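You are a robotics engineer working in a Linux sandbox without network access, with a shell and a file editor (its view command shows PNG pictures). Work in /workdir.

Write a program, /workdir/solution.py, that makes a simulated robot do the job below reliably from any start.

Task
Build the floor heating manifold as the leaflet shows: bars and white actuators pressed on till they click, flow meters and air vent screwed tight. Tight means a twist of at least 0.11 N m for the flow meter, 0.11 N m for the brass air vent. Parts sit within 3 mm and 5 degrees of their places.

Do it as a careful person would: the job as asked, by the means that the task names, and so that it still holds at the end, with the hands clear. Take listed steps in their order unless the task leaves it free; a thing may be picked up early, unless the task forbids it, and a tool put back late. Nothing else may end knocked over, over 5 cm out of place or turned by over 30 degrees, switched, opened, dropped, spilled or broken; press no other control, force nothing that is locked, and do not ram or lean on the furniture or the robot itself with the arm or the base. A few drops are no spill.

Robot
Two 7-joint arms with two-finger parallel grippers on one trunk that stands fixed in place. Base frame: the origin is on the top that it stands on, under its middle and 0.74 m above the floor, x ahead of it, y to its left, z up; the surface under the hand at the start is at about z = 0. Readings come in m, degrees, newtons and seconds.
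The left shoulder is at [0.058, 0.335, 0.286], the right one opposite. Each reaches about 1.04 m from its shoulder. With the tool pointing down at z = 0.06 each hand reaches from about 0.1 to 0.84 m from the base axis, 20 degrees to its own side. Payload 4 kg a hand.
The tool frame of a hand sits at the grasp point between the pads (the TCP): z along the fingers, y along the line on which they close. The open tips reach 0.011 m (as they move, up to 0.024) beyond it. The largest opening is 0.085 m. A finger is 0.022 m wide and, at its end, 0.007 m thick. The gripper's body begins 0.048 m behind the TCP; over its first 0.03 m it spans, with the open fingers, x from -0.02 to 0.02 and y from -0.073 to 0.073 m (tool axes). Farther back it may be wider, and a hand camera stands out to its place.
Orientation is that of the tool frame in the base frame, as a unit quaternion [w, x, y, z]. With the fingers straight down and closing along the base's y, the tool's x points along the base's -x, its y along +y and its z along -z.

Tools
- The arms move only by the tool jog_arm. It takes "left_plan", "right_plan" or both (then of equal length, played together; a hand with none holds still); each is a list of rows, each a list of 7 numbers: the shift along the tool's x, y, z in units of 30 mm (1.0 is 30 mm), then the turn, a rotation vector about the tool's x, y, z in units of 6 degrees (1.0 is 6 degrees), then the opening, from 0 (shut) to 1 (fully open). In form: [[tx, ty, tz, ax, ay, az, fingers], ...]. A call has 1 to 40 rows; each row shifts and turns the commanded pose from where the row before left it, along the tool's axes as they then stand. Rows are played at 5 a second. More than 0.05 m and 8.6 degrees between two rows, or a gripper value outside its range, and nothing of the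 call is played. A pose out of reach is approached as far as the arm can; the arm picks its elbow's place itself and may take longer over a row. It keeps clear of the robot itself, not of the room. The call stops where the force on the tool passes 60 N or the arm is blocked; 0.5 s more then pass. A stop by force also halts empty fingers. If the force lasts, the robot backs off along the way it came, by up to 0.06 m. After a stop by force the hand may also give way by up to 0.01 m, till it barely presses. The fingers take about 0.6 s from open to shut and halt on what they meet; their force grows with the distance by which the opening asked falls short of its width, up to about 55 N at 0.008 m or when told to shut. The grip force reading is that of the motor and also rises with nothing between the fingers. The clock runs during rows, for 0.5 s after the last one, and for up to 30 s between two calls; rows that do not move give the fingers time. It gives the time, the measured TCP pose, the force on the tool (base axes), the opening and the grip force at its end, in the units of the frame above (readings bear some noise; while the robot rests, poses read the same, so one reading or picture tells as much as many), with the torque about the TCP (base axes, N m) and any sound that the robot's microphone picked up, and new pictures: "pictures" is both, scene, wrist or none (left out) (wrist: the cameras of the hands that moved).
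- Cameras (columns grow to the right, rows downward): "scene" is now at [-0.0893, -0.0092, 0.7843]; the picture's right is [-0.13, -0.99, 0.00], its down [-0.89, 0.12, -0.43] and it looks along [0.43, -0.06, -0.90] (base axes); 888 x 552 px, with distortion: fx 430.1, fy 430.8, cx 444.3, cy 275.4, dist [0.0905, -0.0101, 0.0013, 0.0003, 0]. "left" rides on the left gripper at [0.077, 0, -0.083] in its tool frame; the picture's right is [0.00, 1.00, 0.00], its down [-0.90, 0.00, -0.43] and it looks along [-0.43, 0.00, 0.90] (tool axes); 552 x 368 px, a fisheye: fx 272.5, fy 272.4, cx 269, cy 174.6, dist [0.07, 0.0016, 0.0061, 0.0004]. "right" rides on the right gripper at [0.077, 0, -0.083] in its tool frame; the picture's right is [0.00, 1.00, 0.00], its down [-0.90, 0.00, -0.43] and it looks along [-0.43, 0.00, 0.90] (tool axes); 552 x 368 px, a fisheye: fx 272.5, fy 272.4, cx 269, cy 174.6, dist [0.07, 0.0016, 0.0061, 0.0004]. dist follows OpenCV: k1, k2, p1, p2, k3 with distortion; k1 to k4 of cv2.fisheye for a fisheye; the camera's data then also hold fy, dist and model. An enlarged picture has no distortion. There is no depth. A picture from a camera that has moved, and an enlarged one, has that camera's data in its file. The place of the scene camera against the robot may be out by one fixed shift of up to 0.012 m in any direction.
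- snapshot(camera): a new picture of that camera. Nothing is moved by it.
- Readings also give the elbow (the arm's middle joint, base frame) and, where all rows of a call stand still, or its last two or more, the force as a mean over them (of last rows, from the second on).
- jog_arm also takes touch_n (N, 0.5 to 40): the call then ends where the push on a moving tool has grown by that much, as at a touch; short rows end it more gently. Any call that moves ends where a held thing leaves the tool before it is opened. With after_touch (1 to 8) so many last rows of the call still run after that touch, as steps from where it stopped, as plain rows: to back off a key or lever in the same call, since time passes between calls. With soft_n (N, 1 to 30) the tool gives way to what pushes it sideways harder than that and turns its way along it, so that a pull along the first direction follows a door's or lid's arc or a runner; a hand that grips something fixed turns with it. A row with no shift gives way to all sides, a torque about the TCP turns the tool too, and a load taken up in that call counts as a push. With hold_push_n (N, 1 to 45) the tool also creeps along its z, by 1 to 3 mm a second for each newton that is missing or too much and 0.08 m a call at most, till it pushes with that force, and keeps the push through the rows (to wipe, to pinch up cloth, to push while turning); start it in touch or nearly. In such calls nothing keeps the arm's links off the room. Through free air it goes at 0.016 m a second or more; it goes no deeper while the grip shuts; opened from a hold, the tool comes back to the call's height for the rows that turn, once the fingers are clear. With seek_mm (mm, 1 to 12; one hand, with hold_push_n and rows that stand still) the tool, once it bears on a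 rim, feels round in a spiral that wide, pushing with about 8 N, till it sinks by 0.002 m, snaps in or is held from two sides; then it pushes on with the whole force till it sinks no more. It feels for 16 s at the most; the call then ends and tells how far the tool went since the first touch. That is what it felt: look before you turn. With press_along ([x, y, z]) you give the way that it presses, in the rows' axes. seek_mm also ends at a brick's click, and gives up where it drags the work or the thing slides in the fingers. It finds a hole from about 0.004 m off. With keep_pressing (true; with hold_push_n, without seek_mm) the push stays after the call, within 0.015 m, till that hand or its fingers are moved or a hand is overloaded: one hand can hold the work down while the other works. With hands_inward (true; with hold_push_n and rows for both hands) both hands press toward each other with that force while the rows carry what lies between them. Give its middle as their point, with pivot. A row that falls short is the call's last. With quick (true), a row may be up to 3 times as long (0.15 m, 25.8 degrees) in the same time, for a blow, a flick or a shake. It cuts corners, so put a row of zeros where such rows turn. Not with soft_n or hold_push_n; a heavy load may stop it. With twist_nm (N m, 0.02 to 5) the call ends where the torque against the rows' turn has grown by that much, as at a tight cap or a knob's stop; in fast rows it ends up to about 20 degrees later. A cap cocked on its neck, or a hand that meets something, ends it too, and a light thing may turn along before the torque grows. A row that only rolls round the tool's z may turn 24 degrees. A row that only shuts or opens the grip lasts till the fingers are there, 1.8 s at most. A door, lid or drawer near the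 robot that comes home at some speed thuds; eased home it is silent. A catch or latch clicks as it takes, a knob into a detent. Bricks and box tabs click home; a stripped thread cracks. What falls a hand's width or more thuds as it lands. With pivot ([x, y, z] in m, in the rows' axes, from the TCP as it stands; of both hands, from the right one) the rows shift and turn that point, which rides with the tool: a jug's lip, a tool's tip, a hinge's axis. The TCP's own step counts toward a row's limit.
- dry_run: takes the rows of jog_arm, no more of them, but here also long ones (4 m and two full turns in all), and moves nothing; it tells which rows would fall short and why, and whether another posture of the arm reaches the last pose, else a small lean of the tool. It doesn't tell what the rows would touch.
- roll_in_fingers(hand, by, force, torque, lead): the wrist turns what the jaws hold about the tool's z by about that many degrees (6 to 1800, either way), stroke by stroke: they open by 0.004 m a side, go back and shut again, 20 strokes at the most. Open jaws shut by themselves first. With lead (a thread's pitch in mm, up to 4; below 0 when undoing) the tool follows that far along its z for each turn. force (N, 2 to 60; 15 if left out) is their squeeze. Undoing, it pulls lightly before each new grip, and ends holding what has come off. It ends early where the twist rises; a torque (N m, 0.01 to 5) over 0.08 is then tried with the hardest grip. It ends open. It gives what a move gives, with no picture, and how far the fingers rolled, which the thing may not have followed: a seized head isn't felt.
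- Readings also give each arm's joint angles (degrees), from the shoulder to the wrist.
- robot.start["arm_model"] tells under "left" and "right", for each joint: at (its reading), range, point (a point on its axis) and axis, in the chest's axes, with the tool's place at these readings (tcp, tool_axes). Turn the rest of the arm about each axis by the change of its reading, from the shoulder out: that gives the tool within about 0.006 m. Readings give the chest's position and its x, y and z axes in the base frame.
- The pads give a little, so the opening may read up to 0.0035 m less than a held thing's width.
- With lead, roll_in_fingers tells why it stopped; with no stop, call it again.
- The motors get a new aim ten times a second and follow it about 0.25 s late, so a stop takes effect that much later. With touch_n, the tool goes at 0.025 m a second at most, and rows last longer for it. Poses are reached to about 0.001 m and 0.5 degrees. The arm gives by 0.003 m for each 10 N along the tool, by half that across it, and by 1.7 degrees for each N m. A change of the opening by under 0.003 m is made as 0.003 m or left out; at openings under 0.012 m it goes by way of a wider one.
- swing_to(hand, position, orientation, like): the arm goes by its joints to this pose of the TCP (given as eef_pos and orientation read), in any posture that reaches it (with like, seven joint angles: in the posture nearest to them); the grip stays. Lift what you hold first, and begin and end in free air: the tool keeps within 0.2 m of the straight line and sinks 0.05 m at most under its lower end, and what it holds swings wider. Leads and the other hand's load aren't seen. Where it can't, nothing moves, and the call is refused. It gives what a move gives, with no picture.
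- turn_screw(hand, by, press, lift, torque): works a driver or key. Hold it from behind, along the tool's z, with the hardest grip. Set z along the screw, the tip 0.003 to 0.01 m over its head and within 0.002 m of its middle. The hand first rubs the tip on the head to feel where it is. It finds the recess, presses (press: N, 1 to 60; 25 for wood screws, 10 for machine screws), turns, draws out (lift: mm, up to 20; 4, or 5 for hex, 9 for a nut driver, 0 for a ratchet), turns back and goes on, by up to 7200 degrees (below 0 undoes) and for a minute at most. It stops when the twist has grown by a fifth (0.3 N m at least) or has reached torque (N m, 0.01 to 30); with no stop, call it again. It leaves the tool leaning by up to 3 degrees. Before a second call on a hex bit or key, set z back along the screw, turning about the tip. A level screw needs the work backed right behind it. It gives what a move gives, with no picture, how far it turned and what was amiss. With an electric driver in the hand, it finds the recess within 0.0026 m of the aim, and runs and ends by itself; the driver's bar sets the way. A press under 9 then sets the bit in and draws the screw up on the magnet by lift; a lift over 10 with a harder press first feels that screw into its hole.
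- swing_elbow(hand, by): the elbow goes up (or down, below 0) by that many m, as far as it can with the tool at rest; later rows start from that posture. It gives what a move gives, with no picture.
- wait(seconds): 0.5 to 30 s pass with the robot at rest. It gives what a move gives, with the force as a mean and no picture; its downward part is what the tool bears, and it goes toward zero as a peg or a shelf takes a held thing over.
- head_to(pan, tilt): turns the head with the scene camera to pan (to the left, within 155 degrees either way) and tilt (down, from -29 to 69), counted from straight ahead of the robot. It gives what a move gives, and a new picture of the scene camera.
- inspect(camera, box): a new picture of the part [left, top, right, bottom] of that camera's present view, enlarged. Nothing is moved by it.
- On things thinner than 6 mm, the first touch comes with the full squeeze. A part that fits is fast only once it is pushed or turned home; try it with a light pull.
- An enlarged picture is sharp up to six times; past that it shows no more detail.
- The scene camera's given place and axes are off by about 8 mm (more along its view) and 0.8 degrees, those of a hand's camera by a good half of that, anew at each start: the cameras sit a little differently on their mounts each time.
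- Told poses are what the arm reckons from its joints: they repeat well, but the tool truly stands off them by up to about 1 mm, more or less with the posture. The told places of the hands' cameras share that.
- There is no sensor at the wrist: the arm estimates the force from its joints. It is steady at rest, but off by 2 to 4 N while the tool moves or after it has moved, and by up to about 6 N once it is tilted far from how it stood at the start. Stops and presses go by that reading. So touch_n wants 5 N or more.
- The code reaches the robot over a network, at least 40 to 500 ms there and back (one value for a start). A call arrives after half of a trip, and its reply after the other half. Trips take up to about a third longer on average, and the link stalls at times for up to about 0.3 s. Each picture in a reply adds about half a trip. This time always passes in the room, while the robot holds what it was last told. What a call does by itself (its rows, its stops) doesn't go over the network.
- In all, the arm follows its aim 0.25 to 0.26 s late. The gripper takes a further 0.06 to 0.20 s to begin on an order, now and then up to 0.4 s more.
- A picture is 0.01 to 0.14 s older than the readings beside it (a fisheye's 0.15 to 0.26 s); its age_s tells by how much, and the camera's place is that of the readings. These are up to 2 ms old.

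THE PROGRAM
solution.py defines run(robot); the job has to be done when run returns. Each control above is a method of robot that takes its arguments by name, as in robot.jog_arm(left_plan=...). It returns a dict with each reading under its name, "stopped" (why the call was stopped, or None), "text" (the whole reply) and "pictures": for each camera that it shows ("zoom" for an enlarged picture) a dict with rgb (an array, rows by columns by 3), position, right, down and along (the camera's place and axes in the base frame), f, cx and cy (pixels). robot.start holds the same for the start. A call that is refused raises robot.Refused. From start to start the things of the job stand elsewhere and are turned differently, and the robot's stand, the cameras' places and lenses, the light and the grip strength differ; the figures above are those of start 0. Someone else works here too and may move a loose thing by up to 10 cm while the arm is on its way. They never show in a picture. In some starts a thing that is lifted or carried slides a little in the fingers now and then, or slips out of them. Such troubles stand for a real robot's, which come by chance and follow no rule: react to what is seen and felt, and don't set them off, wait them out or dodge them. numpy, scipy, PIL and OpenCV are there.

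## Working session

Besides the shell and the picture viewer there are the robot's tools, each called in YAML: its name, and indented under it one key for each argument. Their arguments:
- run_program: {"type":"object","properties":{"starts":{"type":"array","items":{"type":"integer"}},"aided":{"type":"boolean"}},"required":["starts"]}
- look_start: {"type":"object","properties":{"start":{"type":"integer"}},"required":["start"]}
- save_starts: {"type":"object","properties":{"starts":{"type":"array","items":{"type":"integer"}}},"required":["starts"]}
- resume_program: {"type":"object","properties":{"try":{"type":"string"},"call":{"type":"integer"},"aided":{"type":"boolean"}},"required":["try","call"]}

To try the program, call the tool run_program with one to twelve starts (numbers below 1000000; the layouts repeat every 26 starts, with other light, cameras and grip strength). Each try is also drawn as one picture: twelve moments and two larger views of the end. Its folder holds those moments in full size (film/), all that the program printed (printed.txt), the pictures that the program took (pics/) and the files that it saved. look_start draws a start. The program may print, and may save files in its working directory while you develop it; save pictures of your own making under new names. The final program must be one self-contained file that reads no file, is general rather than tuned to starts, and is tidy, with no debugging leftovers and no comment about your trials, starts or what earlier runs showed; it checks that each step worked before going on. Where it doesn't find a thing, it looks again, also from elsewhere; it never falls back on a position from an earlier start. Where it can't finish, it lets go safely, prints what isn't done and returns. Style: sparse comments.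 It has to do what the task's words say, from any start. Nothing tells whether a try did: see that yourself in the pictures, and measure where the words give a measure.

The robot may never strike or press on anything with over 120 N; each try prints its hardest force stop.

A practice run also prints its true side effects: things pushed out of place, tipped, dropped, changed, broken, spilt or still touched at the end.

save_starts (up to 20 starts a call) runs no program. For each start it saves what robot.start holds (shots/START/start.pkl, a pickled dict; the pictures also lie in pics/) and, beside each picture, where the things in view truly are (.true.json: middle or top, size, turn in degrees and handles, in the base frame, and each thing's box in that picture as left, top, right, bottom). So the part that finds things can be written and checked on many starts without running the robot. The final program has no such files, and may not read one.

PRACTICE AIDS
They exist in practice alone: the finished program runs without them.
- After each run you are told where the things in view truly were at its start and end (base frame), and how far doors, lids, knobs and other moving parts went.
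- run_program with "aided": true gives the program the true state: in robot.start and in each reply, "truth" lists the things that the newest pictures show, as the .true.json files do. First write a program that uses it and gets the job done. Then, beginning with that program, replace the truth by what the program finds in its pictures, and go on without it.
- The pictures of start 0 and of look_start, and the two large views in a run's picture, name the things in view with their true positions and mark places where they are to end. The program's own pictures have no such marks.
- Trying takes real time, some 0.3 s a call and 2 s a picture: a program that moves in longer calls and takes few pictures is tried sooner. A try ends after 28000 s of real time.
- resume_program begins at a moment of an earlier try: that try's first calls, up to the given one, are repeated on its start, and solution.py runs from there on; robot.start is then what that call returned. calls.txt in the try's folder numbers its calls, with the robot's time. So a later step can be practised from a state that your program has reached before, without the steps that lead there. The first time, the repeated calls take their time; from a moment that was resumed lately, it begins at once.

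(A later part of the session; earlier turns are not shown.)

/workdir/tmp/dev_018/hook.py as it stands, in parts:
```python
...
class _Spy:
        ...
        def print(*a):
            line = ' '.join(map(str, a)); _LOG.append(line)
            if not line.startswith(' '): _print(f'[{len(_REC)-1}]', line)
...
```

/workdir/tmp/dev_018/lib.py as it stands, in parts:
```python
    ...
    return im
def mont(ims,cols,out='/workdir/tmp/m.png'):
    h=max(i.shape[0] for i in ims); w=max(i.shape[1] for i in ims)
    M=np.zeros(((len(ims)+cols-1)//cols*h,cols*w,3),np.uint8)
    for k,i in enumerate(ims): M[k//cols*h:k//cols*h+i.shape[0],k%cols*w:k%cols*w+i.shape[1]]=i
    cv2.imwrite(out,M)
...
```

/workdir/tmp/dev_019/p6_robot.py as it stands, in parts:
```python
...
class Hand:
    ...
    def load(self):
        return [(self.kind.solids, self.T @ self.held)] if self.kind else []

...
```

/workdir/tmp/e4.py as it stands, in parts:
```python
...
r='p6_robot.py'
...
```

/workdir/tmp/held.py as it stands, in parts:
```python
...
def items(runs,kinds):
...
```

```bash
cd /workdir && cat dev/p4_vision.py; cat tmp/drops.py; cat tmp/t_close.py
```

```text
# ---------------------------------------------------------------- pictures

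def ramp(x, zero, one):
    return np.clip((x - zero) / (one - zero), 0, 1)


def sample(image, uv):
    flat = uv.reshape(len(uv), -1, 2).astype(np.float32)
    values = cv2.remap(image, flat, None, cv2.INTER_LINEAR, borderMode=cv2.BORDER_REPLICATE)
    return values.reshape(*uv.shape[:-1], *image.shape[2:])


class View:
    """One picture with its lens and its pose, and how much each pixel looks like each telling colour."""

    def __init__(self, picture, correction=np.eye(4), robot=()):
        self.told = pose(picture['position'], frame(picture['along'], picture['down']))
        self.T = self.told @ correction
        self.f = np.array([picture['f'], picture.get('fy', picture['f'])])
        self.centre = np.array([picture['cx'], picture['cy']])
        self.model, self.dist, self.robot = picture.get('model'), picture.get('dist'), list(robot)
        rgb = cv2.GaussianBlur(np.asarray(picture['rgb'], np.float32), (0, 0), 0.7)
        self.shape = rgb.shape[:2]
        few = rgb[::4, ::4].reshape(-1, 3)
        plain = few[(few.min(1) > 0.7 * few.max(1)) & (few.max(1) > 50)]
        self.rgb = rgb / (np.median(plain, 0) if len(plain) else np.full(3, 128, np.float32))
        self.log = np.log(self.rgb + 0.25)
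        hue, saturation, value = cv2.split(cv2.cvtColor(self.rgb, cv2.COLOR_RGB2HSV))
        saturation *= value / (value + 0.04)
        grey = ramp(saturation, 0.25, 0.15)
        light = self.rgb.mean(2)
        small = cv2.resize(np.where((grey > 0.5) & (light > 0.5), light, 1), None, fx=1 / 8, fy=1 / 8, interpolation=cv2.INTER_AREA)
        window = 2 * int(min(self.f[0] / 60, 60)) + 1
        around = cv2.medianBlur(np.clip(small * 100, 0, 255).astype(np.uint8), window)
        light = light / cv2.resize(around.astype(np.float32) / 100, self.shape[::-1])

        def tint(middle, spread, least):
            return ramp(np.abs((hue - middle + 180) % 360 - 180), spread + 8, spread) * ramp(saturation, least - 0.15, least)

        yellow = tint(42, 14, 0.38)
        self.colours = np.stack([tint(358, 10, 0.5), tint(218, 18, 0.45), yellow, yellow, grey * ramp(light, 1.06, 1.22),
                                 ramp(saturation, 0.45, 0.3) * ramp(light, 0.85, 0.6), 0 * grey])
        self.golden = hue / 4.5 + saturation / 0.17

    @property
    def eye(self):
        return self.T[:3, 3]

    def bend(self, x):
        r2 = (x * x).sum(-1, keepdims=True)
        if self.model == 'fisheye':
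            r = np.sqrt(r2) + 1e-12
            t = np.arctan(r)
            return x / r * t * np.polyval([*self.dist[::-1], 1], t * t)
        if self.model:
            k1, k2, p1, p2, k3 = self.dist
            a, b, r2 = x[..., :1], x[..., 1:], np.minimum(r2, 3)
            skew = np.concatenate([2 * p1 * a * b + p2 * (r2 + 2 * a * a), p1 * (r2 + 2 * b * b) + 2 * p2 * a * b], -1)
            return x * np.polyval([k3, k2, k1, 1], r2) + skew
        return x

    def project(self, X, T=None):
        c = apply(inverse(self.T if T is None else T), X)
        return self.bend(c[..., :2] / np.maximum(c[..., 2:], 1e-3)) * self.f + self.centre

    def rays(self, uv):
        seen = (np.asarray(uv, float) - self.centre) / self.f
        x = seen.copy()
        for _ in range(25 if self.model else 0):
            x += seen - self.bend(x)
        return unit(np.concatenate([x, np.ones_like(x[..., :1])], -1) @ self.T[:3, :3].T)

    def at_height(self, uv, z):
        rays = self.rays(uv)
        return self.eye + rays * (z - self.eye[2]) / np.minimum(rays[..., 2:], -1e-3)

    def shows(self, uv, margin=2):
        return (uv > margin).all(-1) & (uv < np.array(self.shape[::-1]) - margin - 1).all(-1)

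    def pixel(self, point):
        """The width of a pixel at that point, in m."""
        return np.linalg.norm(point - self.eye) / self.f[0]

    def normals(self, P, across):
        uv = self.project(P)
        along = unit(self.project(P + 1e-4 * np.cross(across, unit(P - self.eye))) - uv)
        normal = along[:, ::-1] * [1, -1]
        return uv, normal * np.sign(((self.project(P + 1e-4 * across) - uv) * normal).sum(1, keepdims=True))

    def cover(self, bodies, grow):
        mask = np.zeros(self.shape, np.uint8)
        for solids, T in bodies:
            for solid in solids:
                S = T @ solid.T
                P = solid.skin(max(solid.size / 4, 5 * MM))
                P = apply(S, P + grow * np.sign(P))
                P = P[unit(P - self.eye) @ self.T[:3, 2] > 0.3]
                if len(P) > 2:
                    cv2.fillConvexPoly(mask, cv2.convexHull(np.round(self.project(P)).astype(np.int32)), 1)
        return mask > 0

    def tell_brass_from(self, wood):
        """Over these bodies, only what is more golden than their wood counts as brass."""
        mask = self.cover(wood, 3 * MM) & (self.colours[WOOD] > 0)
        if mask.any():
            self.colours[BRASS][mask] *= ramp(self.golden[mask] - np.percentile(self.golden[mask], 30), 0.7, 1.3)

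    def contrast(self, uv, normal, sides, depth):
        """For each outline point: how well the colours on its two sides match, and its telling colours."""
        first, second = np.minimum(sides % SHADE, NONE)
        like = np.where(first == WOOD, BRASS, first) == np.where(second == WOOD, BRASS, second)
        H, W = self.shape
        step = (normal * depth).reshape(len(uv), *[1] * (uv.ndim - 2), 2)
        a, b = (np.clip(np.round(uv + s * step), 0, [W - 1, H - 1]).astype(int) for s in (1, -1))
        a, b = (p[..., 1] * W + p[..., 0] for p in (a, b))
        maps = self.colours.reshape(len(self.colours), -1)
        first, second = (c.reshape(len(uv), *[1] * (uv.ndim - 2)) for c in (first, second))
        match = np.stack([maps[first, a] - maps[first, b], maps[second, b] - maps[second, a]])
        return match, np.where(like, NONE, np.stack([first.ravel(), second.ravel()]))

    def slope(self, uv, normal, width):
        step = (normal * width).reshape(len(uv), *[1] * (uv.ndim - 2), 2)
        return np.linalg.norm(sample(self.log, uv + step) - sample(self.log, uv - step), axis=-1)


def judge(view, P, across, sides, shifts, depth):
    """How well the picture bears out an outline at each of the shifts (pixels), from 0 to 1."""
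    uv, normal = view.normals(P, across)
    seen = view.shows(uv + shifts.mean(0)) & (sides[0] % SHADE != sides[1] % SHADE)
    if seen.sum() < 12:
        return np.zeros(len(shifts))
    uv, normal = uv[seen, None] + shifts, normal[seen]
    depth = max(1.0, depth / view.pixel(P.mean(0)))
    match, colours = view.contrast(uv, normal, sides[:, seen], depth)
    edge = view.slope(uv, normal, depth) - 0.5 * view.slope(uv, normal[:, ::-1] * [1, -1], depth)
    score, weight = 6 * ramp(edge, 0.03, 0.2).mean(0), 6
    for colour in range(NONE):
        mine = colours == colour
        if mine.any():
            share = min(np.sqrt(mine.sum()), 5) * (0.5 if colour == DARK else 1)
            score, weight = score + share * match[mine].mean(0), weight + share
    return score / weight * min(1, seen.mean() + 0.3)


def search(view, kind, poses, offsets, depth, others=(), colour=None, best=3):
    """The best few of the poses, each tried at all the offsets."""
    found = []
    for T in poses:
        middle = apply(T, kind.middle)
        marks = outline(kind.solids, T, view.eye, kind.step * 1.5, others)
        if len(marks[0]) > 12 and (colour is None or (marks[2] % SHADE == colour).any()):
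            scores = judge(view, *marks, view.project(middle + offsets) - view.project(middle), depth)
            found.append((scores.max(), pose(offsets[scores.argmax()]) @ T))
    found.sort(key=lambda item: -item[0])
    picks = []
    for score, T in found:
        if len(picks) < best and all(apart(kind, T, other) > 0.3 * kind.size for _, other in picks):
            picks.append((score, T))
    return picks


def apart(kind, A, B):
    """How far the thing's points lie apart at two poses; a round part may spin about its axis."""
    P = np.array([[0, 0, 0], 2 * kind.middle * EZ]) if kind.spins else kind.skin[::9]
    return np.linalg.norm(apply(A, P) - apply(B, P), axis=1).max()


def find_edges(view, kind, T, reach, others):
    P, across, sides = outline(kind.solids, T, view.eye, kind.step * 0.6, [*view.robot, *others])
    uv, normal = view.normals(P, across)
    seen = view.shows(uv, 4)
    if not seen.any():
        return P[seen], uv[seen], normal[seen]
    P, uv, normal, sides = P[seen], uv[seen], normal[seen], sides[:, seen]
    pixel = view.pixel(P.mean(0))
    reach, width = max(reach / pixel, 1.5), max(0.7, reach / pixel / 12)
    offsets = np.linspace(-reach, reach, 2 * int(2 * reach / width) + 1)
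    line = uv[:, None] + offsets[:, None] * normal[:, None]
    along = 2 * width * normal[:, None, ::-1] * [1, -1]
    slope = sum(view.slope(line + k * along, normal, width) for k in (-1, 0, 1)) / 3
    match, _ = view.contrast(line, normal, sides, max(1.5, MM / pixel))
    peak = (slope[:, 1:-1] >= slope[:, :-2]) & (slope[:, 1:-1] > slope[:, 2:]) & (slope[:, 1:-1] > 0.025)
    merit = np.sqrt(slope) * np.exp(1.2 * match.sum(0) - (offsets / reach) ** 2)
    rows, k = np.arange(len(P)), (merit[:, 1:-1] * peak).argmax(1) + 1
    a, b, c = (slope[rows, k + i] for i in (-1, 0, 1))
    offset = offsets[k] + (offsets[1] - offsets[0]) * (c - a) / np.maximum(2 * (2 * b - a - c), 1e-9)
    good = peak.any(1)
    return P[good], (uv + offset[:, None] * normal)[good], normal[good]


def fit(views, kind, T, freedom, reaches, others=(), axes=np.eye(3), lens=np.zeros(6)):
    """Moves the thing till its outline lies on the edges in the views. freedom and lens give the likely size (mm, degrees)
    of the corrections to its pose and to the camera's. The views' poses are corrected in place."""
    spread = np.concatenate([freedom, lens]) * np.tile(np.repeat([MM, np.radians(1)], 3), 2)
    free = np.flatnonzero(spread)
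    centre, cameras, x = pose(apply(T, kind.middle), axes), [view.T for view in views], np.zeros(12)

    def placed(x):
        return centre @ twist(x[:6]) @ inverse(centre) @ T

    for reach in reaches:
        rows, weights, limits = [], [], []
        for view, camera in zip(views, cameras):
            P, uv, normal = find_edges(view, kind, placed(x), reach * MM, others)
            if len(P) < 6:
                continue
            own, pixel = apply(inverse(placed(x)), P), view.pixel(P.mean(0))
            trials = [x, *(x + 0.01 * spread * np.eye(12)[free])]
            misses = np.array([((view.project(apply(placed(y), own), camera @ twist(y[6:])) - uv) * normal).sum(1) for y in trials])
            noise = max(0.25 * MM / pixel, 0.4)
            rows.append(np.vstack([misses[0], (misses[1:] - misses[0]) / 0.01]).T / noise)
            weights.append(np.full(len(P), min(1, 40 / len(P))))
            limits.append(np.full(len(P), max(1, reach * MM / pixel / noise / 4)))
        if not rows:
            break
        rows, weights, limits = np.vstack(rows), np.concatenate(weights), np.concatenate(limits)
        miss, J, step = rows[:, 0], rows[:, 1:], np.zeros(len(free))
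        for _ in range(6):
            w = weights / (limits ** 2 + (miss + J @ step) ** 2)
            step = -np.linalg.solve(J.T @ (w[:, None] * J) + np.eye(len(free)), J.T @ (w * miss) + x[free] / spread[free])
        x[free] += step * spread[free]
        for view, camera in zip(views, cameras):
            view.T = camera @ twist(x[6:])
    return placed(x)


def rate(view, kind, T, others=()):
    """How well the view bears out the thing at this pose, and the share of its outline that can be seen."""
    marks = outline(kind.solids, T, view.eye, kind.step * 0.6, [*view.robot, *others])
    whole = len(outline(kind.solids, T, view.eye, kind.step * 0.6)[0])
    if len(marks[0]) < 12:
        return 0.0, 0.0
    return judge(view, *marks, np.zeros((1, 2)), 1.6 * MM)[0], view.shows(view.project(marks[0])).sum() / whole


def blobs(view, colour, height, area, hidden):
    """Patches of that colour and about that area (mm squared) over the table, the likeliest first."""
    mask = ((view.colours[colour] > 0.5) & ~hidden).astype(np.uint8)
    _, _, stats, middles = cv2.connectedComponentsWithStats(cv2.morphologyEx(mask, cv2.MORPH_CLOSE, np.ones((3, 3))))
    points = view.at_height(middles, height)
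    size = stats[:, 4] * (np.linalg.norm(points - view.eye, axis=1) / view.f[0] / MM) ** 2 / area
    keep = (size > 0.2) & (size < 3) & (np.abs(points[:, 0] - 0.3) < 0.42) & (np.abs(points[:, 1]) < 0.85)
    keep[0] = False
    return middles[keep][np.argsort(np.abs(np.log(size[keep])))]


def grid(reach, step, a=EX, b=EY):
    k = np.arange(-reach, reach + step / 2, step) * MM
    return (k[:, None, None] * a + k[None, :, None] * b).reshape(-1, 3)


def recognise(view, kind, colour, spot, uv, level=0.0):
    """The best resting pose of that kind with its telling spot at that pixel, and its score."""
    slack = max(2.5 * MM, kind.size / 25)
    poses = []
    for rest in kind.rests:
        upright = kind.spins and rest[2, 2] > 0.9
        for yaw in [0] if upright else np.linspace(0, 360, int(2.2 * kind.size / slack) + 1, endpoint=False):
            T = pose(EZ * level) @ turned(EZ, yaw) @ rest
            at = apply(T, spot)
            poses.append(pose(view.at_height(uv, at[2]) - at) @ T)
    best = 0.0, None
    for score, T in search(view, kind, poses, grid(3 * slack / MM, slack / MM), slack, colour=colour):
        if score > 0.15:
            T = fit([view], kind, T, [10, 10, 0, 0, 0, 10], slack / MM * np.array([2.5, 2, 1.2, 0.7]))
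            best = max(best, (rate(view, kind, T)[0], T), key=lambda item: item[0])
    return best


def left_edge(view):
    """The y of the table's left edge, the nearest long line that runs straight ahead; None if there is none."""
    x, y = np.meshgrid(np.arange(-0.05, 0.68, 0.005), np.arange(0.33, 0.85, 0.002))
    hidden = view.cover(view.robot, 8 * MM)
    steps = []
    for slant in np.radians([-1.5, -0.75, 0, 0.75, 1.5]):
        uv = view.project(np.stack([x, y + slant * (x - 0.3), 0 * x], -1))
        seen = view.shows(uv) & (sample(hidden.astype(np.float32), uv) == 0)
        colour, seen = sample(view.log, uv), seen[6:] & seen[:-6]
        change = colour[6:] - colour[:-6]
        change = np.concatenate([change[..., 1:2], 3 * (change[..., :1] - change[..., 2:])], -1)
        steps.append([np.linalg.norm(np.median(row[ok], 0)) if ok.sum() > 40 else 0 for row, ok in zip(change, seen)])
    steps = np.max(steps, 0)
    if steps.max() < 0.04:
        return None
    first = np.argmax(steps > max(0.04, 0.4 * steps.max()))
    return y[3 + first + steps[first:first + 8].argmax(), 0]
import sys,pickle,glob,numpy as np,re
np.set_printoptions(suppress=True,precision=0,linewidth=200)
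for d in sorted(glob.glob(f'/workdir/runs/{sys.argv[1]}*')):
    log=open(d+'/log.txt').read()
    ev=[(int(a),b,c) for a,b,c in re.findall(r'\[(\d+)\] (\w+) FAILED the ([a-z ]+) slipped',log) if b!='build']
    if not ev: continue
    rec=pickle.load(open(d+'/rec.pkl','rb'))[0];seen=set()
    for n,where,kind in ev:
        if n in seen: continue
        seen.add(n);name,k,r=rec[n];h=k.get('hand') or ('left' if 'left_plan' in k else 'right');p=np.array(r[h+'_eef_pos'])
        key=kind.split()[0] if 'bar' in kind else kind.split()[-1]
        T=lambda i:[np.array(t['centre']) for t in rec[i][2].get('truth') or [] if key in t['name'] and 'leaf' not in t['name']] if not isinstance(rec[i][2],str) and rec[i][2].get('pictures') else []
        before=[c for i in range(n) for c in T(i) if c[2]<.035];gone=None
        lastpick=[c for i in range(max(0,n-60),n) for c in T(i)]
        new=None
        for i in range(n+1,min(len(rec),n+120)):
            for c in T(i):
                if all(np.linalg.norm(c-b)>.004 for b in before+lastpick) and new is None: new=c
            if new is not None: break
        print(d[-7:],n,name,where,kind,h,'at',p*1000,'->',None if new is None else (new*1000,round(1000*np.linalg.norm((new-p)[:2]))))
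exec(open('/workdir/tmp/vw.py').read())
def job_for(o):
    class J(Job):
        def __init__(s): pass
    j=J();j.board=o['board'];j.leaflet=o['leaflet'];j.edge=o['board'][1,3]+.625;j.fitted=STEPS[:o['fitted']];j.loose=[];j.attempt=0;j.hands=[];return j
def obs(run,n,V):
    o=V[n];o=dict(o,pic=dict(o['pic'],rgb=cv2.imdecode(o['pic']['rgb'],1)));v=mk(o);v.robot.append((mast_solids(o['pan']),np.eye(4)));v.tell_brass_from([(BOARD.solids[:1],o['board'])]);j=job_for(o);_TRUTH[0]=o['truth'];Bench.observe.__closure__[[c.cell_contents.__class__.__name__=='function' and c.cell_contents.__name__=='observe' for c in Bench.observe.__closure__].index(True)].cell_contents(j,v)
    return j,v
if __name__=='__main__':
  for run,ns,name in (('018_start9',(43,44,46,47,122),'red bar'),('018_start11',range(91,100),'blue bar'),('018_start12',(42,295,311,315),'air vent'),('018_start9',(41,906,911,916),'air vent')):
    V=views(run)
    for n in ns:
        if n not in V: continue
        j,v=obs(run,n,V)
        print(run,n,[(t.kind.name,round(float(t.score),2),bool(t.close),'px %.2f'%(v.pixel(t.middle)*1000),'share %.2f'%rate(v,t.kind,t.T)[1],_err(t.kind,t.T)) for t in j.loose if t.kind.name==name])
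```

```bash
cd /workdir && cat dev/p3_shapes.py; cat dev/replay.py
```

```text
# ---------------------------------------------------------------- shapes (sizes in mm)

RED, BLUE, BRASS, WOOD, WHITE, DARK, NONE, STEEL, GREY, GLASS, HOLE, ROBOT = range(12)
SHADE = 16  # added to a colour for a face that differs from its neighbour by its light alone
AXES = {'x': frame(EX, EY), 'y': frame(EY, EZ), 'z': np.eye(3)}


class Box:
    def __init__(self, colour, x, y, z, within=np.eye(4)):
        lo, hi = np.sort(np.array([x, y, z], float) * MM).T
        self.colour, self.T, self.half = colour, within @ pose((lo + hi) / 2), (hi - lo) / 2
        self.size = np.linalg.norm(self.half)

    def hit(self, o, d):
        d = np.where(np.abs(d) < 1e-12, 1e-12, d)
        a, b = (-self.half - o) / d, (self.half - o) / d
        near, far = np.minimum(a, b).max(1), np.maximum(a, b).min(1)
        return np.where((near < far) & (near > 0), near, np.inf)

    def distance(self, X):
        out = np.abs(X) - self.half
        return np.linalg.norm(np.maximum(out, 0), axis=1) + np.minimum(out.max(1), 0)

    def skin(self, step):
        grid = np.meshgrid(*(np.linspace(-1, 1, int(np.ceil(2 * h / step)) + 1) for h in self.half))
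        P = np.stack(grid, -1).reshape(-1, 3)
        return P[np.abs(P).max(1) == 1] * self.half

    def edges(self, eye, step):
        points, tangents = [], []
        for k in range(3):
            n = int(round(2 * self.half[k] / step + 0.2))
            for a, b in itertools.product((-1, 1), repeat=2):
                P = np.empty((n, 3))
                P[:, k], P[:, k - 1], P[:, k - 2] = (2 * np.arange(n) + 1) / max(n, 1) - 1, a, b
                points.append(P * self.half)
                tangents.append(np.tile(np.eye(3)[k], (n, 1)))
        return np.vstack(points), np.vstack(tangents)


class Round:
    """A cylinder, or a cone if it is given two radii."""

    def __init__(self, colour, radius, span, at=(0, 0, 0), axis='z', within=np.eye(4)):
        self.colour = colour
        self.T = within @ pose(np.array(at) * MM, AXES[axis]) @ pose(EZ * np.mean(span) * MM)
        self.ends = np.broadcast_to(radius, 2) * MM
        self.radius, self.half = self.ends.mean(), (span[1] - span[0]) * MM / 2
        self.slope = (self.ends[1] - self.radius) / self.half
        self.size = np.hypot(self.ends.max(), self.half)

    def hit(self, o, d):
        k = self.slope
        r = self.radius + k * o[2]
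        a = d[:, 0] ** 2 + d[:, 1] ** 2 - (k * d[:, 2]) ** 2
        b = o[0] * d[:, 0] + o[1] * d[:, 1] - k * r * d[:, 2]
        disc = b * b - a * (o[0] ** 2 + o[1] ** 2 - r * r)
        t = (-b - np.sqrt(np.maximum(disc, 0))) / np.where(np.abs(a) < 1e-12, 1e-12, a)
        best = np.where((disc > 0) & (t > 0) & (np.abs(o[2] + t * d[:, 2]) <= self.half), t, np.inf)
        for z, r in zip((-self.half, self.half), self.ends):
            t = (z - o[2]) / np.where(np.abs(d[:, 2]) < 1e-12, 1e-12, d[:, 2])
            inside = (o[0] + t * d[:, 0]) ** 2 + (o[1] + t * d[:, 1]) ** 2 < r * r
            best = np.where(inside & (t > 0), np.minimum(t, best), best)
        return best

    def distance(self, X):
        side, end = np.hypot(X[:, 0], X[:, 1]) - self.ends.max(), np.abs(X[:, 2]) - self.half
        return np.hypot(np.maximum(side, 0), np.maximum(end, 0)) + np.minimum(np.maximum(side, end), 0)

    def ring(self, z, step):
        r = self.radius + self.slope * z
        a = np.linspace(0, 2 * np.pi, max(8, int(2 * np.pi * r / step)), endpoint=False)
        return np.column_stack([r * np.cos(a), r * np.sin(a), np.full(len(a), z)])

    def skin(self, step):
        return np.vstack([self.ring(z, step) for z in np.linspace(-self.half, self.half, int(2 * self.half / step) + 2)])

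    def edges(self, eye, step):
        points = [self.ring(z, step) for z in (-self.half, self.half)]
        tangents = [unit(np.cross(EZ, P)) for P in points]
        c = (self.radius + self.slope * eye[2]) / max(np.hypot(eye[0], eye[1]), 1e-9)
        n = max(1, int(round(2 * self.half / step)))
        z = ((2 * np.arange(n)[:, None] + 1) / n - 1) * self.half
        for a in np.arctan2(eye[1], eye[0]) + np.array([-1, 1]) * np.arccos(np.clip(c, -1, 1)):
            out = np.array([np.cos(a), np.sin(a), 0])
            points.append(self.radius * out + z * (self.slope * out + EZ))
            tangents.append(np.tile(unit(self.slope * out + EZ), (n, 1)))
        return np.vstack(points), np.vstack(tangents)


def disc(colour, radius, z):
    return Round(colour, radius, (z - 0.025, z + 0.025))


def skin(solids, step):
    return np.vstack([apply(solid.T, solid.skin(step)) for solid in solids])


def moved(solids, T):
    copies = [copy.copy(solid) for solid in solids]
    for solid in copies:
        solid.T = T @ solid.T
    return copies


def cast(bodies, eye, rays):
    """Distance and colour of what each ray meets first; bodies are pairs of solids and a pose."""
    depth, colour = np.full(len(rays), np.inf), np.full(len(rays), NONE)
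    for solids, T in bodies:
        for solid in solids:
            S = T @ solid.T
            to = S[:3, 3] - eye
            near = np.flatnonzero(to @ to - np.maximum(rays @ to, 0) ** 2 < solid.size ** 2)
            if len(near):
                t = solid.hit(-to @ S[:3, :3], rays[near] @ S[:3, :3])
                first = t < depth[near]
                depth[near[first]], colour[near[first]] = t[first], solid.colour
    return depth, colour


def outline(solids, T, eye, step, others=()):
    """Visible points where the colour changes: their places, the directions across, and the colours on both sides."""
    points, tangents = [], []
    for solid in solids:
        S = T @ solid.T
        P, D = solid.edges(apply(inverse(S), eye), step)
        points.append(apply(S, P))
        tangents.append(D @ S[:3, :3].T)
    P = np.vstack(points)
    across = unit(np.cross(P - eye, np.vstack(tangents)))
    rays = unit(P + np.array([0, 0.25, -0.25])[:, None, None] * MM * across - eye).reshape(-1, 3)
    depth, colour = (a.reshape(3, -1) for a in cast([(solids, T)], eye, rays))
    reach = np.linalg.norm(P - eye, axis=1)
    keep = (depth[0] > reach - 1.2 * MM) & (colour[1] != colour[2]) & (P[:, 2] > 1.5 * MM)
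    if others:
        rays = unit(P + np.array([1.5, -1.5])[:, None, None] * MM * across - eye).reshape(-1, 3)
        keep &= cast(others, eye, rays)[0].reshape(2, -1).min(0) > reach
    return P[keep], across[keep], colour[1:, keep]


class Kind:
    """A sort of thing: its solids, the ways it can rest on a flat top, and where its telling colours sit."""

    def __init__(self, name, solids, rests, spots, area, step, widths=(0, 0), spins=False):
        self.name, self.solids, self.area, self.spins = name, solids, area, spins
        self.step, self.width, self.top_width = np.array([step, *widths]) * MM
        self.skin = skin(solids, max(self.step, 6 * MM))
        self.middle = (self.skin.min(0) + self.skin.max(0)) / 2
        self.size = np.linalg.norm(self.skin - self.middle, axis=1).max()
        self.spots = [(colour, np.array(at) * MM) for colour, at in spots]
        self.rests = [pose(-EZ * apply(T, skin(solids, 4 * MM))[:, 2].min()) @ T for T in rests]


def board_solids():
    solids = [Box(WOOD, (-95, 95), (-150, 150), (0, 12))]
    for y in (-79, 79):
        solids.append(Box(STEEL, (-88, 88), (y - 7, y + 7), (12, 15)))
    for x, colour in ((47, RED), (-47, BLUE)):
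        for y in (-50, 0, 50):
            solids += [Round(BRASS, 14, (12, 30), (x, y, 0)), Round(HOLE, 11.25, (30, 30.05), (x, y, 0))]
        for y in ((-86.3, -71.7), (71.7, 86.3)):
            solids += [Box(colour, (x - 20.3, x + 20.3), y, (15, 33)), Box(colour, (x - 20.3, x - 16), y, (33, 54)),
                       Box(colour, (x + 16, x + 20.3), y, (33, 54))]
    return solids


def bar_kind(name, colour, tops):
    span = (-89, 119)
    solids = [Box(STEEL, span, (-15, 15), (-12, 12)), Box(STEEL, span, (-12, 12), (-15, 15)), *tops,
              *(Round(STEEL, 3, span, (0, y, z), 'x') for y in (-12, 12) for z in (-12, 12)),
              *(Round(BRASS, 10.5, (-29, -15), (x, 0, 0)) for x in (-50, 0, 50)),
              Round(BRASS, 12, (-129, -89), axis='x'), Round(colour, 5.3, (-20, 20), (-109, 0, 26), 'y')]
    rests = [turned(EX, 80), turned(EX, -80), np.eye(4)]
    return Kind(name, solids, rests, [(colour, (-109, 0, 26))], 350, 5, (30, 30))


def small_kind(name, solids, tilt, spot, area, widths):
    return Kind(name, solids, [turned(EY, tilt), np.eye(4)], [spot], area, 2.5, widths, spins=True)


LEAN = turned(EY, 28)
BOARD = Kind('board', board_solids(), [np.eye(4)], [(BLUE, (-47, y, 38)) for y in (-79, 79)], 800, 6)
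LEAFLET = Kind('leaflet', [Box(WHITE, (0, 2), (-210, 210), (0, 297), LEAN), Box(WOOD, (-0.2, 0), (-197, -57), (15, 110), LEAN)],
               [np.eye(4)], [(WOOD, apply(LEAN, [0, -127, 62]))], 7000, 10)
RED_BAR = bar_kind('red bar', RED, [Round(BRASS, 7.6 if x < 100 else 8, (15, 22.4), (x, 0, 0)) for x in (-50, 0, 50, 102)])
BLUE_BAR = bar_kind('blue bar', BLUE, [Round(GREY, 12, (15, 23), (x, 0, 0)) for x in (-50, 0, 50)])
METER = small_kind('flow meter', [disc(HOLE, 8.2, 0.35), Round(BRASS, 11.85, (0.4, 10)), Round(RED, 12.25, (10, 23.7)),
                                  Round(GLASS, 7.95, (23.7, 56.5)), Round(GLASS, (7.95, 6.5), (56.5, 57.9))],
                   97.5, (RED, (0, 0, 17)), 350, (25, 16))
VENT = small_kind('air vent', [disc(BRASS, 8.2, 0.3), disc(BRASS + SHADE, 11.35, 0.37), Round(BRASS, 11.35, (0.4, 10.1)),
                               Round(BRASS + SHADE, (11.35, 14.4), (10.1, 14)), Round(BRASS, 14.4, (14, 40.9)),
                               Round(BRASS + SHADE, 15.25, (40.9, 45.8)), disc(BRASS, 15.25, 45.82), Round(DARK, 4.85, (45.8, 54.7))],
                  88, (BRASS, (0, 0, 25)), 1100, (28.8, 30.8))
ACTUATOR = small_kind('actuator', [disc(DARK, 12.3, 0.3), disc(DARK + SHADE, 18, 0.37), Round(DARK, 18, (0.4, 12.6)),
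                                   Round(GREY, (18, 20), (12.6, 14.6)), Round(WHITE, 20, (14.6, 44.1)),
                                   Round(WHITE + SHADE, (20, 16.1), (44.1, 48.1)), Round(BLUE, 10, (48.1, 52)), disc(BLUE + SHADE, 10, 52.02)],
                      90, (WHITE, (0, 0, 30)), 1200, (40, 40))
PARTS = (RED_BAR, BLUE_BAR, METER, VENT, ACTUATOR)


def tips(width):
    """How far the finger tips reach beyond the TCP at this opening."""
    return np.sqrt(0.05715 ** 2 - (width / 2 - 0.0049) ** 2) - 0.03205


@functools.lru_cache(None)
def hand_solids(width_mm):
    w, tip = width_mm / 2, tips(width_mm * MM) / MM
    solids = [Box(ROBOT, (-20, 20), (-30, 30), (-70, -48)), Box(ROBOT, (-21, 21), (-70, 70), (-98, -70)),
              Round(ROBOT, 38, (-190, -98)), Box(ROBOT, (62, 101), (-15, 15), (-116, -79)),
              Box(ROBOT, (35, 83), (-47, 47), (-163, -137)), Box(ROBOT, (-56, -30), (-22, 22), (-121, -79))]
    for s in (-1, 1):
        solids += [Box(ROBOT, (-11, 11), (s * w, s * (w + 7)), (tip - 38, tip)),
                   Box(ROBOT, (-8, 8), (s * (w + 7), s * (w + 14)), (tip - 40, tip - 5)),
                   Box(ROBOT, (-19, 19), (s * w, s * (w + 14)), (-52, tip - 39)),
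                   Box(ROBOT, (-14, 14), (s * (w + 14), s * (w + 36)), (tip - 60, tip - 41)),
                   Box(ROBOT, (-14, 14), (s * min(w + 25, 50), s * max(w + 36, 68)), (-72, tip - 58))]
    return solids


def limb(a, b, radius):
    return Round(ROBOT, radius, (-0.7 * radius, np.linalg.norm(b - a) / MM + 0.7 * radius), within=pose(a, frame(b - a, [0.3, 1, 0.1])))


def mast_solids(pan):
    spin = turned(EZ, pan)
    return [Round(ROBOT, 48, (0, 90)), Box(ROBOT, (-100, 80), (-32, 32), (85, 115), spin),
            limb(*apply(spin, [[0, 0, 0.11], [-0.11, 0, 0.55]]), 26)]
# usage: exec(open('dev/replay.py').read()); R=Replay('runs/013_start2', upto); run(R)
import os; os.environ['OPENBLAS_NUM_THREADS']='1'
import sys,pickle,json,time,glob
for _f in 'p1_geom p2_arm p3_shapes p4_vision p5_plan p6_robot p7_job hook'.split(): exec(compile(open(f'/workdir/dev/{_f}.py').read(),f'/workdir/dev/{_f}.py','exec'))
exec('def draw'+open('/workdir/dev/lib.py').read().split('def draw')[1])
class Stop(BaseException): pass
class Refused(Exception): pass
def unpack(r):
    r=dict(r)
    if r.get('pictures'): r['pictures']={c:{**p,'rgb':cv2.imdecode(p['rgb'],1)} for c,p in r['pictures'].items()}
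    return r
class Replay:
    Refused=Refused;replay=True
    def __init__(s,run,upto=10**9):
        s.rec=pickle.load(open(glob.glob(f'/workdir/runs/{run}*')[0]+'/rec.pkl','rb'));s.rec=s.rec[0] if isinstance(s.rec,tuple) else s.rec;s.start=unpack(s.rec[0][2]);s.n=0;s.upto=min(upto,len(s.rec)-1)
    def __getattr__(s,name):
        def f(**k):
            s.n+=1
            if s.n>s.upto: raise Stop
            n,a,r=s.rec[s.n]
            if n!=name: print('DIVERGED',s.n,n,name);raise Stop
            if isinstance(r,str): raise Refused(r)
            return unpack(r)
        return f
VIEWS=[]
_vi=View.__init__
def _vinit(s,p,*a,**k): _vi(s,p,*a,**k);s.picture=p['rgb'];s.n=len(_REC)-1;VIEWS.append(s);del VIEWS[:-12]
View.__init__=_vinit
_ji=Bench.__init__
def _jinit(s,r): _JOB[:]=[s];_ji(s,r)
Bench.__init__=_jinit
def replay(run_,upto=10**9):
    try: run(Replay(run_,upto))
    except Stop: pass
    return _JOB[0]
```

```bash
cd /workdir && cat > tmp/pv.py <<'E'
# montage of recorded views: python3 tmp/pv.py RUN n n n
import sys,pickle,cv2,numpy as np
V={o['n']:o for o in pickle.load(open(f'/workdir/runs/{sys.argv[1]}/rec.pkl','rb'))[1]}
if len(sys.argv)==2 or ':' in sys.argv[2]:
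    a,b=map(int,sys.argv[2].split(':')) if len(sys.argv)>2 else (0,10**6)
    print([(n,o['by'],o['side']) for n,o in V.items() if a<=n<=b]);sys.exit()
ims=[]
for n in map(int,sys.argv[2:]):
    im=cv2.imdecode(V[n]['pic']['rgb'],1)[...,::-1];s=500/im.shape[0];im=cv2.resize(im,None,fx=s,fy=s).copy();cv2.putText(im,str(n),(5,25),0,.8,(0,255,255),2);ims.append(im)
rows=[];cur=[]
for im in ims:
    if sum(i.shape[1] for i in cur)+im.shape[1]>1600: rows.append(cur);cur=[]
    cur.append(im)
rows.append(cur);rows=[np.hstack(r) for r in rows];W=max(r.shape[1] for r in rows)
cv2.imwrite('/workdir/tmp/m.png',np.vstack([np.pad(r,((0,0),(0,W-r.shape[1]),(0,0))) for r in rows]))
E
python3 tmp/pv.py 019_start10 70:130; python3 tmp/pv.py 019_start18 676:760;  python3 tmp/pv.py 019_start18 1250:1310; python3 - <<'E'
import pickle
V={o['n']:o for o in pickle.load(open('/workdir/runs/019_start10/rec.pkl','rb'))[1]}
print([t for t in V[81]['truth'] if 'red' in t['name']])
V={o['n']:o for o in pickle.load(open('/workdir/runs/019_start18/rec.pkl','rb'))[1]}
for n,o in V.items():
    if n>480 and o['side'] is None: print(n,[(t['centre'],t['tilt'],t['yaw']) for t in o['truth'] if 'actu' in t['name']])
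E
```

```text
[(81, 'on_seat', 'right'), (83, 'look_at', 'right'), (85, 'look_over', None), (87, 'look_at', 'right'), (90, 'look_at', 'left'), (95, 'look_at', 'right'), (101, 'look_at', 'left'), (105, 'look_at', 'right'), (108, 'look_at', 'right'), (112, 'look_at', 'left'), (116, 'look_at', 'right'), (120, 'look_at', 'right'), (123, 'look_over', None), (124, 'look_over', None), (128, 'on_seat', 'right'), (130, 'look_over', None)]
[(683, 'confirm', 'right'), (684, 'confirm', 'right'), (687, 'look_over', None), (690, 'confirm', 'right'), (691, 'confirm', 'right'), (694, 'look_at', 'right'), (698, 'look_at', 'left'), (701, 'look_at', 'right'), (706, 'look_at', 'left'), (712, 'confirm', 'right'), (713, 'confirm', 'right'), (716, 'look_at', 'right'), (718, 'look_at', 'right'), (721, 'look_at', 'left'), (723, 'confirm', 'left'), (724, 'confirm', 'left'), (731, 'look_at', 'right'), (737, 'look_at', 'left'), (741, 'look_over', None), (744, 'confirm', 'right'), (745, 'confirm', 'right'), (748, 'look_over', None), (750, 'confirm', 'left'), (751, 'confirm', 'left'), (754, 'look_over', None), (758, 'confirm', 'left'), (759, 'confirm', 'left')]
[(1255, 'look_at', 'left'), (1263, 'look_over', None), (1270, 'confirm', 'right'), (1271, 'confirm', 'right'), (1278, 'approach', 'right'), (1280, 'approach', 'right'), (1287, 'confirm', 'right'), (1288, 'confirm', 'right'), (1294, 'look_over', None), (1299, 'confirm', 'right'), (1303, 'approach', 'right'), (1305, 'approach', 'right'), (1310, 'check_held', 'right')]
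[{'name': 'red manifold bar', 'centre': [0.344, -0.061, 0.05], 'size': [0.248, 0.042, 0.06], 'yaw': -98.0, 'tilt': 53, 'foot_top_z': [-0.02, 0.12]}]
687 [([0.248, -0.225, 0.092], 0, -101.0), ([0.31, -0.06, 0.027], 146, 76.0), ([0.248, -0.175, 0.092], 0, 91.0)]
741 [([0.248, -0.225, 0.092], 0, -101.0), ([0.31, -0.06, 0.027], 146, 76.0), ([0.248, -0.175, 0.092], 0, 91.0)]
748 [([0.248, -0.225, 0.092], 0, -101.0), ([0.31, -0.06, 0.027], 146, 76.0), ([0.248, -0.175, 0.092], 0, 91.0)]
754 [([0.248, -0.225, 0.092], 0, -101.0), ([0.31, -0.06, 0.027], 146, 76.0), ([0.248, -0.175, 0.092], 0, 91.0)]
819 [([0.248, -0.225, 0.092], 0, -101.0), ([0.31, -0.06, 0.027], 146, 76.0), ([0.248, -0.175, 0.092], 0, 91.0)]
826 [([0.248, -0.225, 0.092], 0, -101.0), ([0.31, -0.06, 0.027], 146, 76.0), ([0.248, -0.175, 0.092], 0, 91.0)]
837 [([0.248, -0.225, 0.092], 0, -101.0), ([0.31, -0.06, 0.027], 146, 76.0), ([0.248, -0.175, 0.092], 0, 91.0)]
930 [([0.248, -0.225, 0.092], 0, -101.0), ([0.31, -0.06, 0.027], 146, 76.0), ([0.248, -0.175, 0.092], 0, 91.0)]
939 [([0.248, -0.225, 0.092], 0, -101.0), ([0.31, -0.06, 0.027], 146, 76.0), ([0.248, -0.175, 0.092], 0, 91.0)]
947 [([0.248, -0.225, 0.092], 0, -101.0), ([0.31, -0.06, 0.027], 146, 76.0), ([0.248, -0.175, 0.092], 0, 91.0)]
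1028 [([0.248, -0.225, 0.092], 0, -101.0), ([0.31, -0.06, 0.027], 146, 76.0), ([0.248, -0.175, 0.092], 0, 91.0)]
1038 [([0.248, -0.225, 0.092], 0, -101.0), ([0.31, -0.06, 0.027], 146, 76.0), ([0.248, -0.175, 0.092], 0, 91.0)]
1053 [([0.248, -0.225, 0.092], 0, -101.0), ([0.31, -0.06, 0.027], 146, 76.0), ([0.248, -0.175, 0.092], 0, 91.0)]
1139 [([0.248, -0.225, 0.092], 0, -101.0), ([0.31, -0.06, 0.027], 146, 76.0), ([0.248, -0.175, 0.092], 0, 91.0)]
1153 [([0.248, -0.225, 0.092], 0, -101.0), ([0.31, -0.06, 0.027], 146, 76.0), ([0.248, -0.175, 0.092], 0, 91.0)]
1159 [([0.248, -0.225, 0.092], 0, -101.0), ([0.31, -0.06, 0.027], 146, 76.0), ([0.248, -0.175, 0.092], 0, 91.0)]
1263 [([0.248, -0.225, 0.092], 0, -101.0), ([0.31, -0.06, 0.027], 146, 76.0), ([0.248, -0.175, 0.092], 0, 91.0)]
1294 [([0.248, -0.225, 0.092], 0, -101.0), ([0.211, 0.183, 0.02], 90, 104.0), ([0.248, -0.175, 0.092], 0, 91.0)]
```

```bash
cd /workdir && python3 tmp/pv.py 019_start10 81 83 85 128 105 && cp tmp/m.png tmp/m1.png && python3 tmp/pv.py 019_start18 683 690 712 723 744 1280
```

```text
(no output)
```

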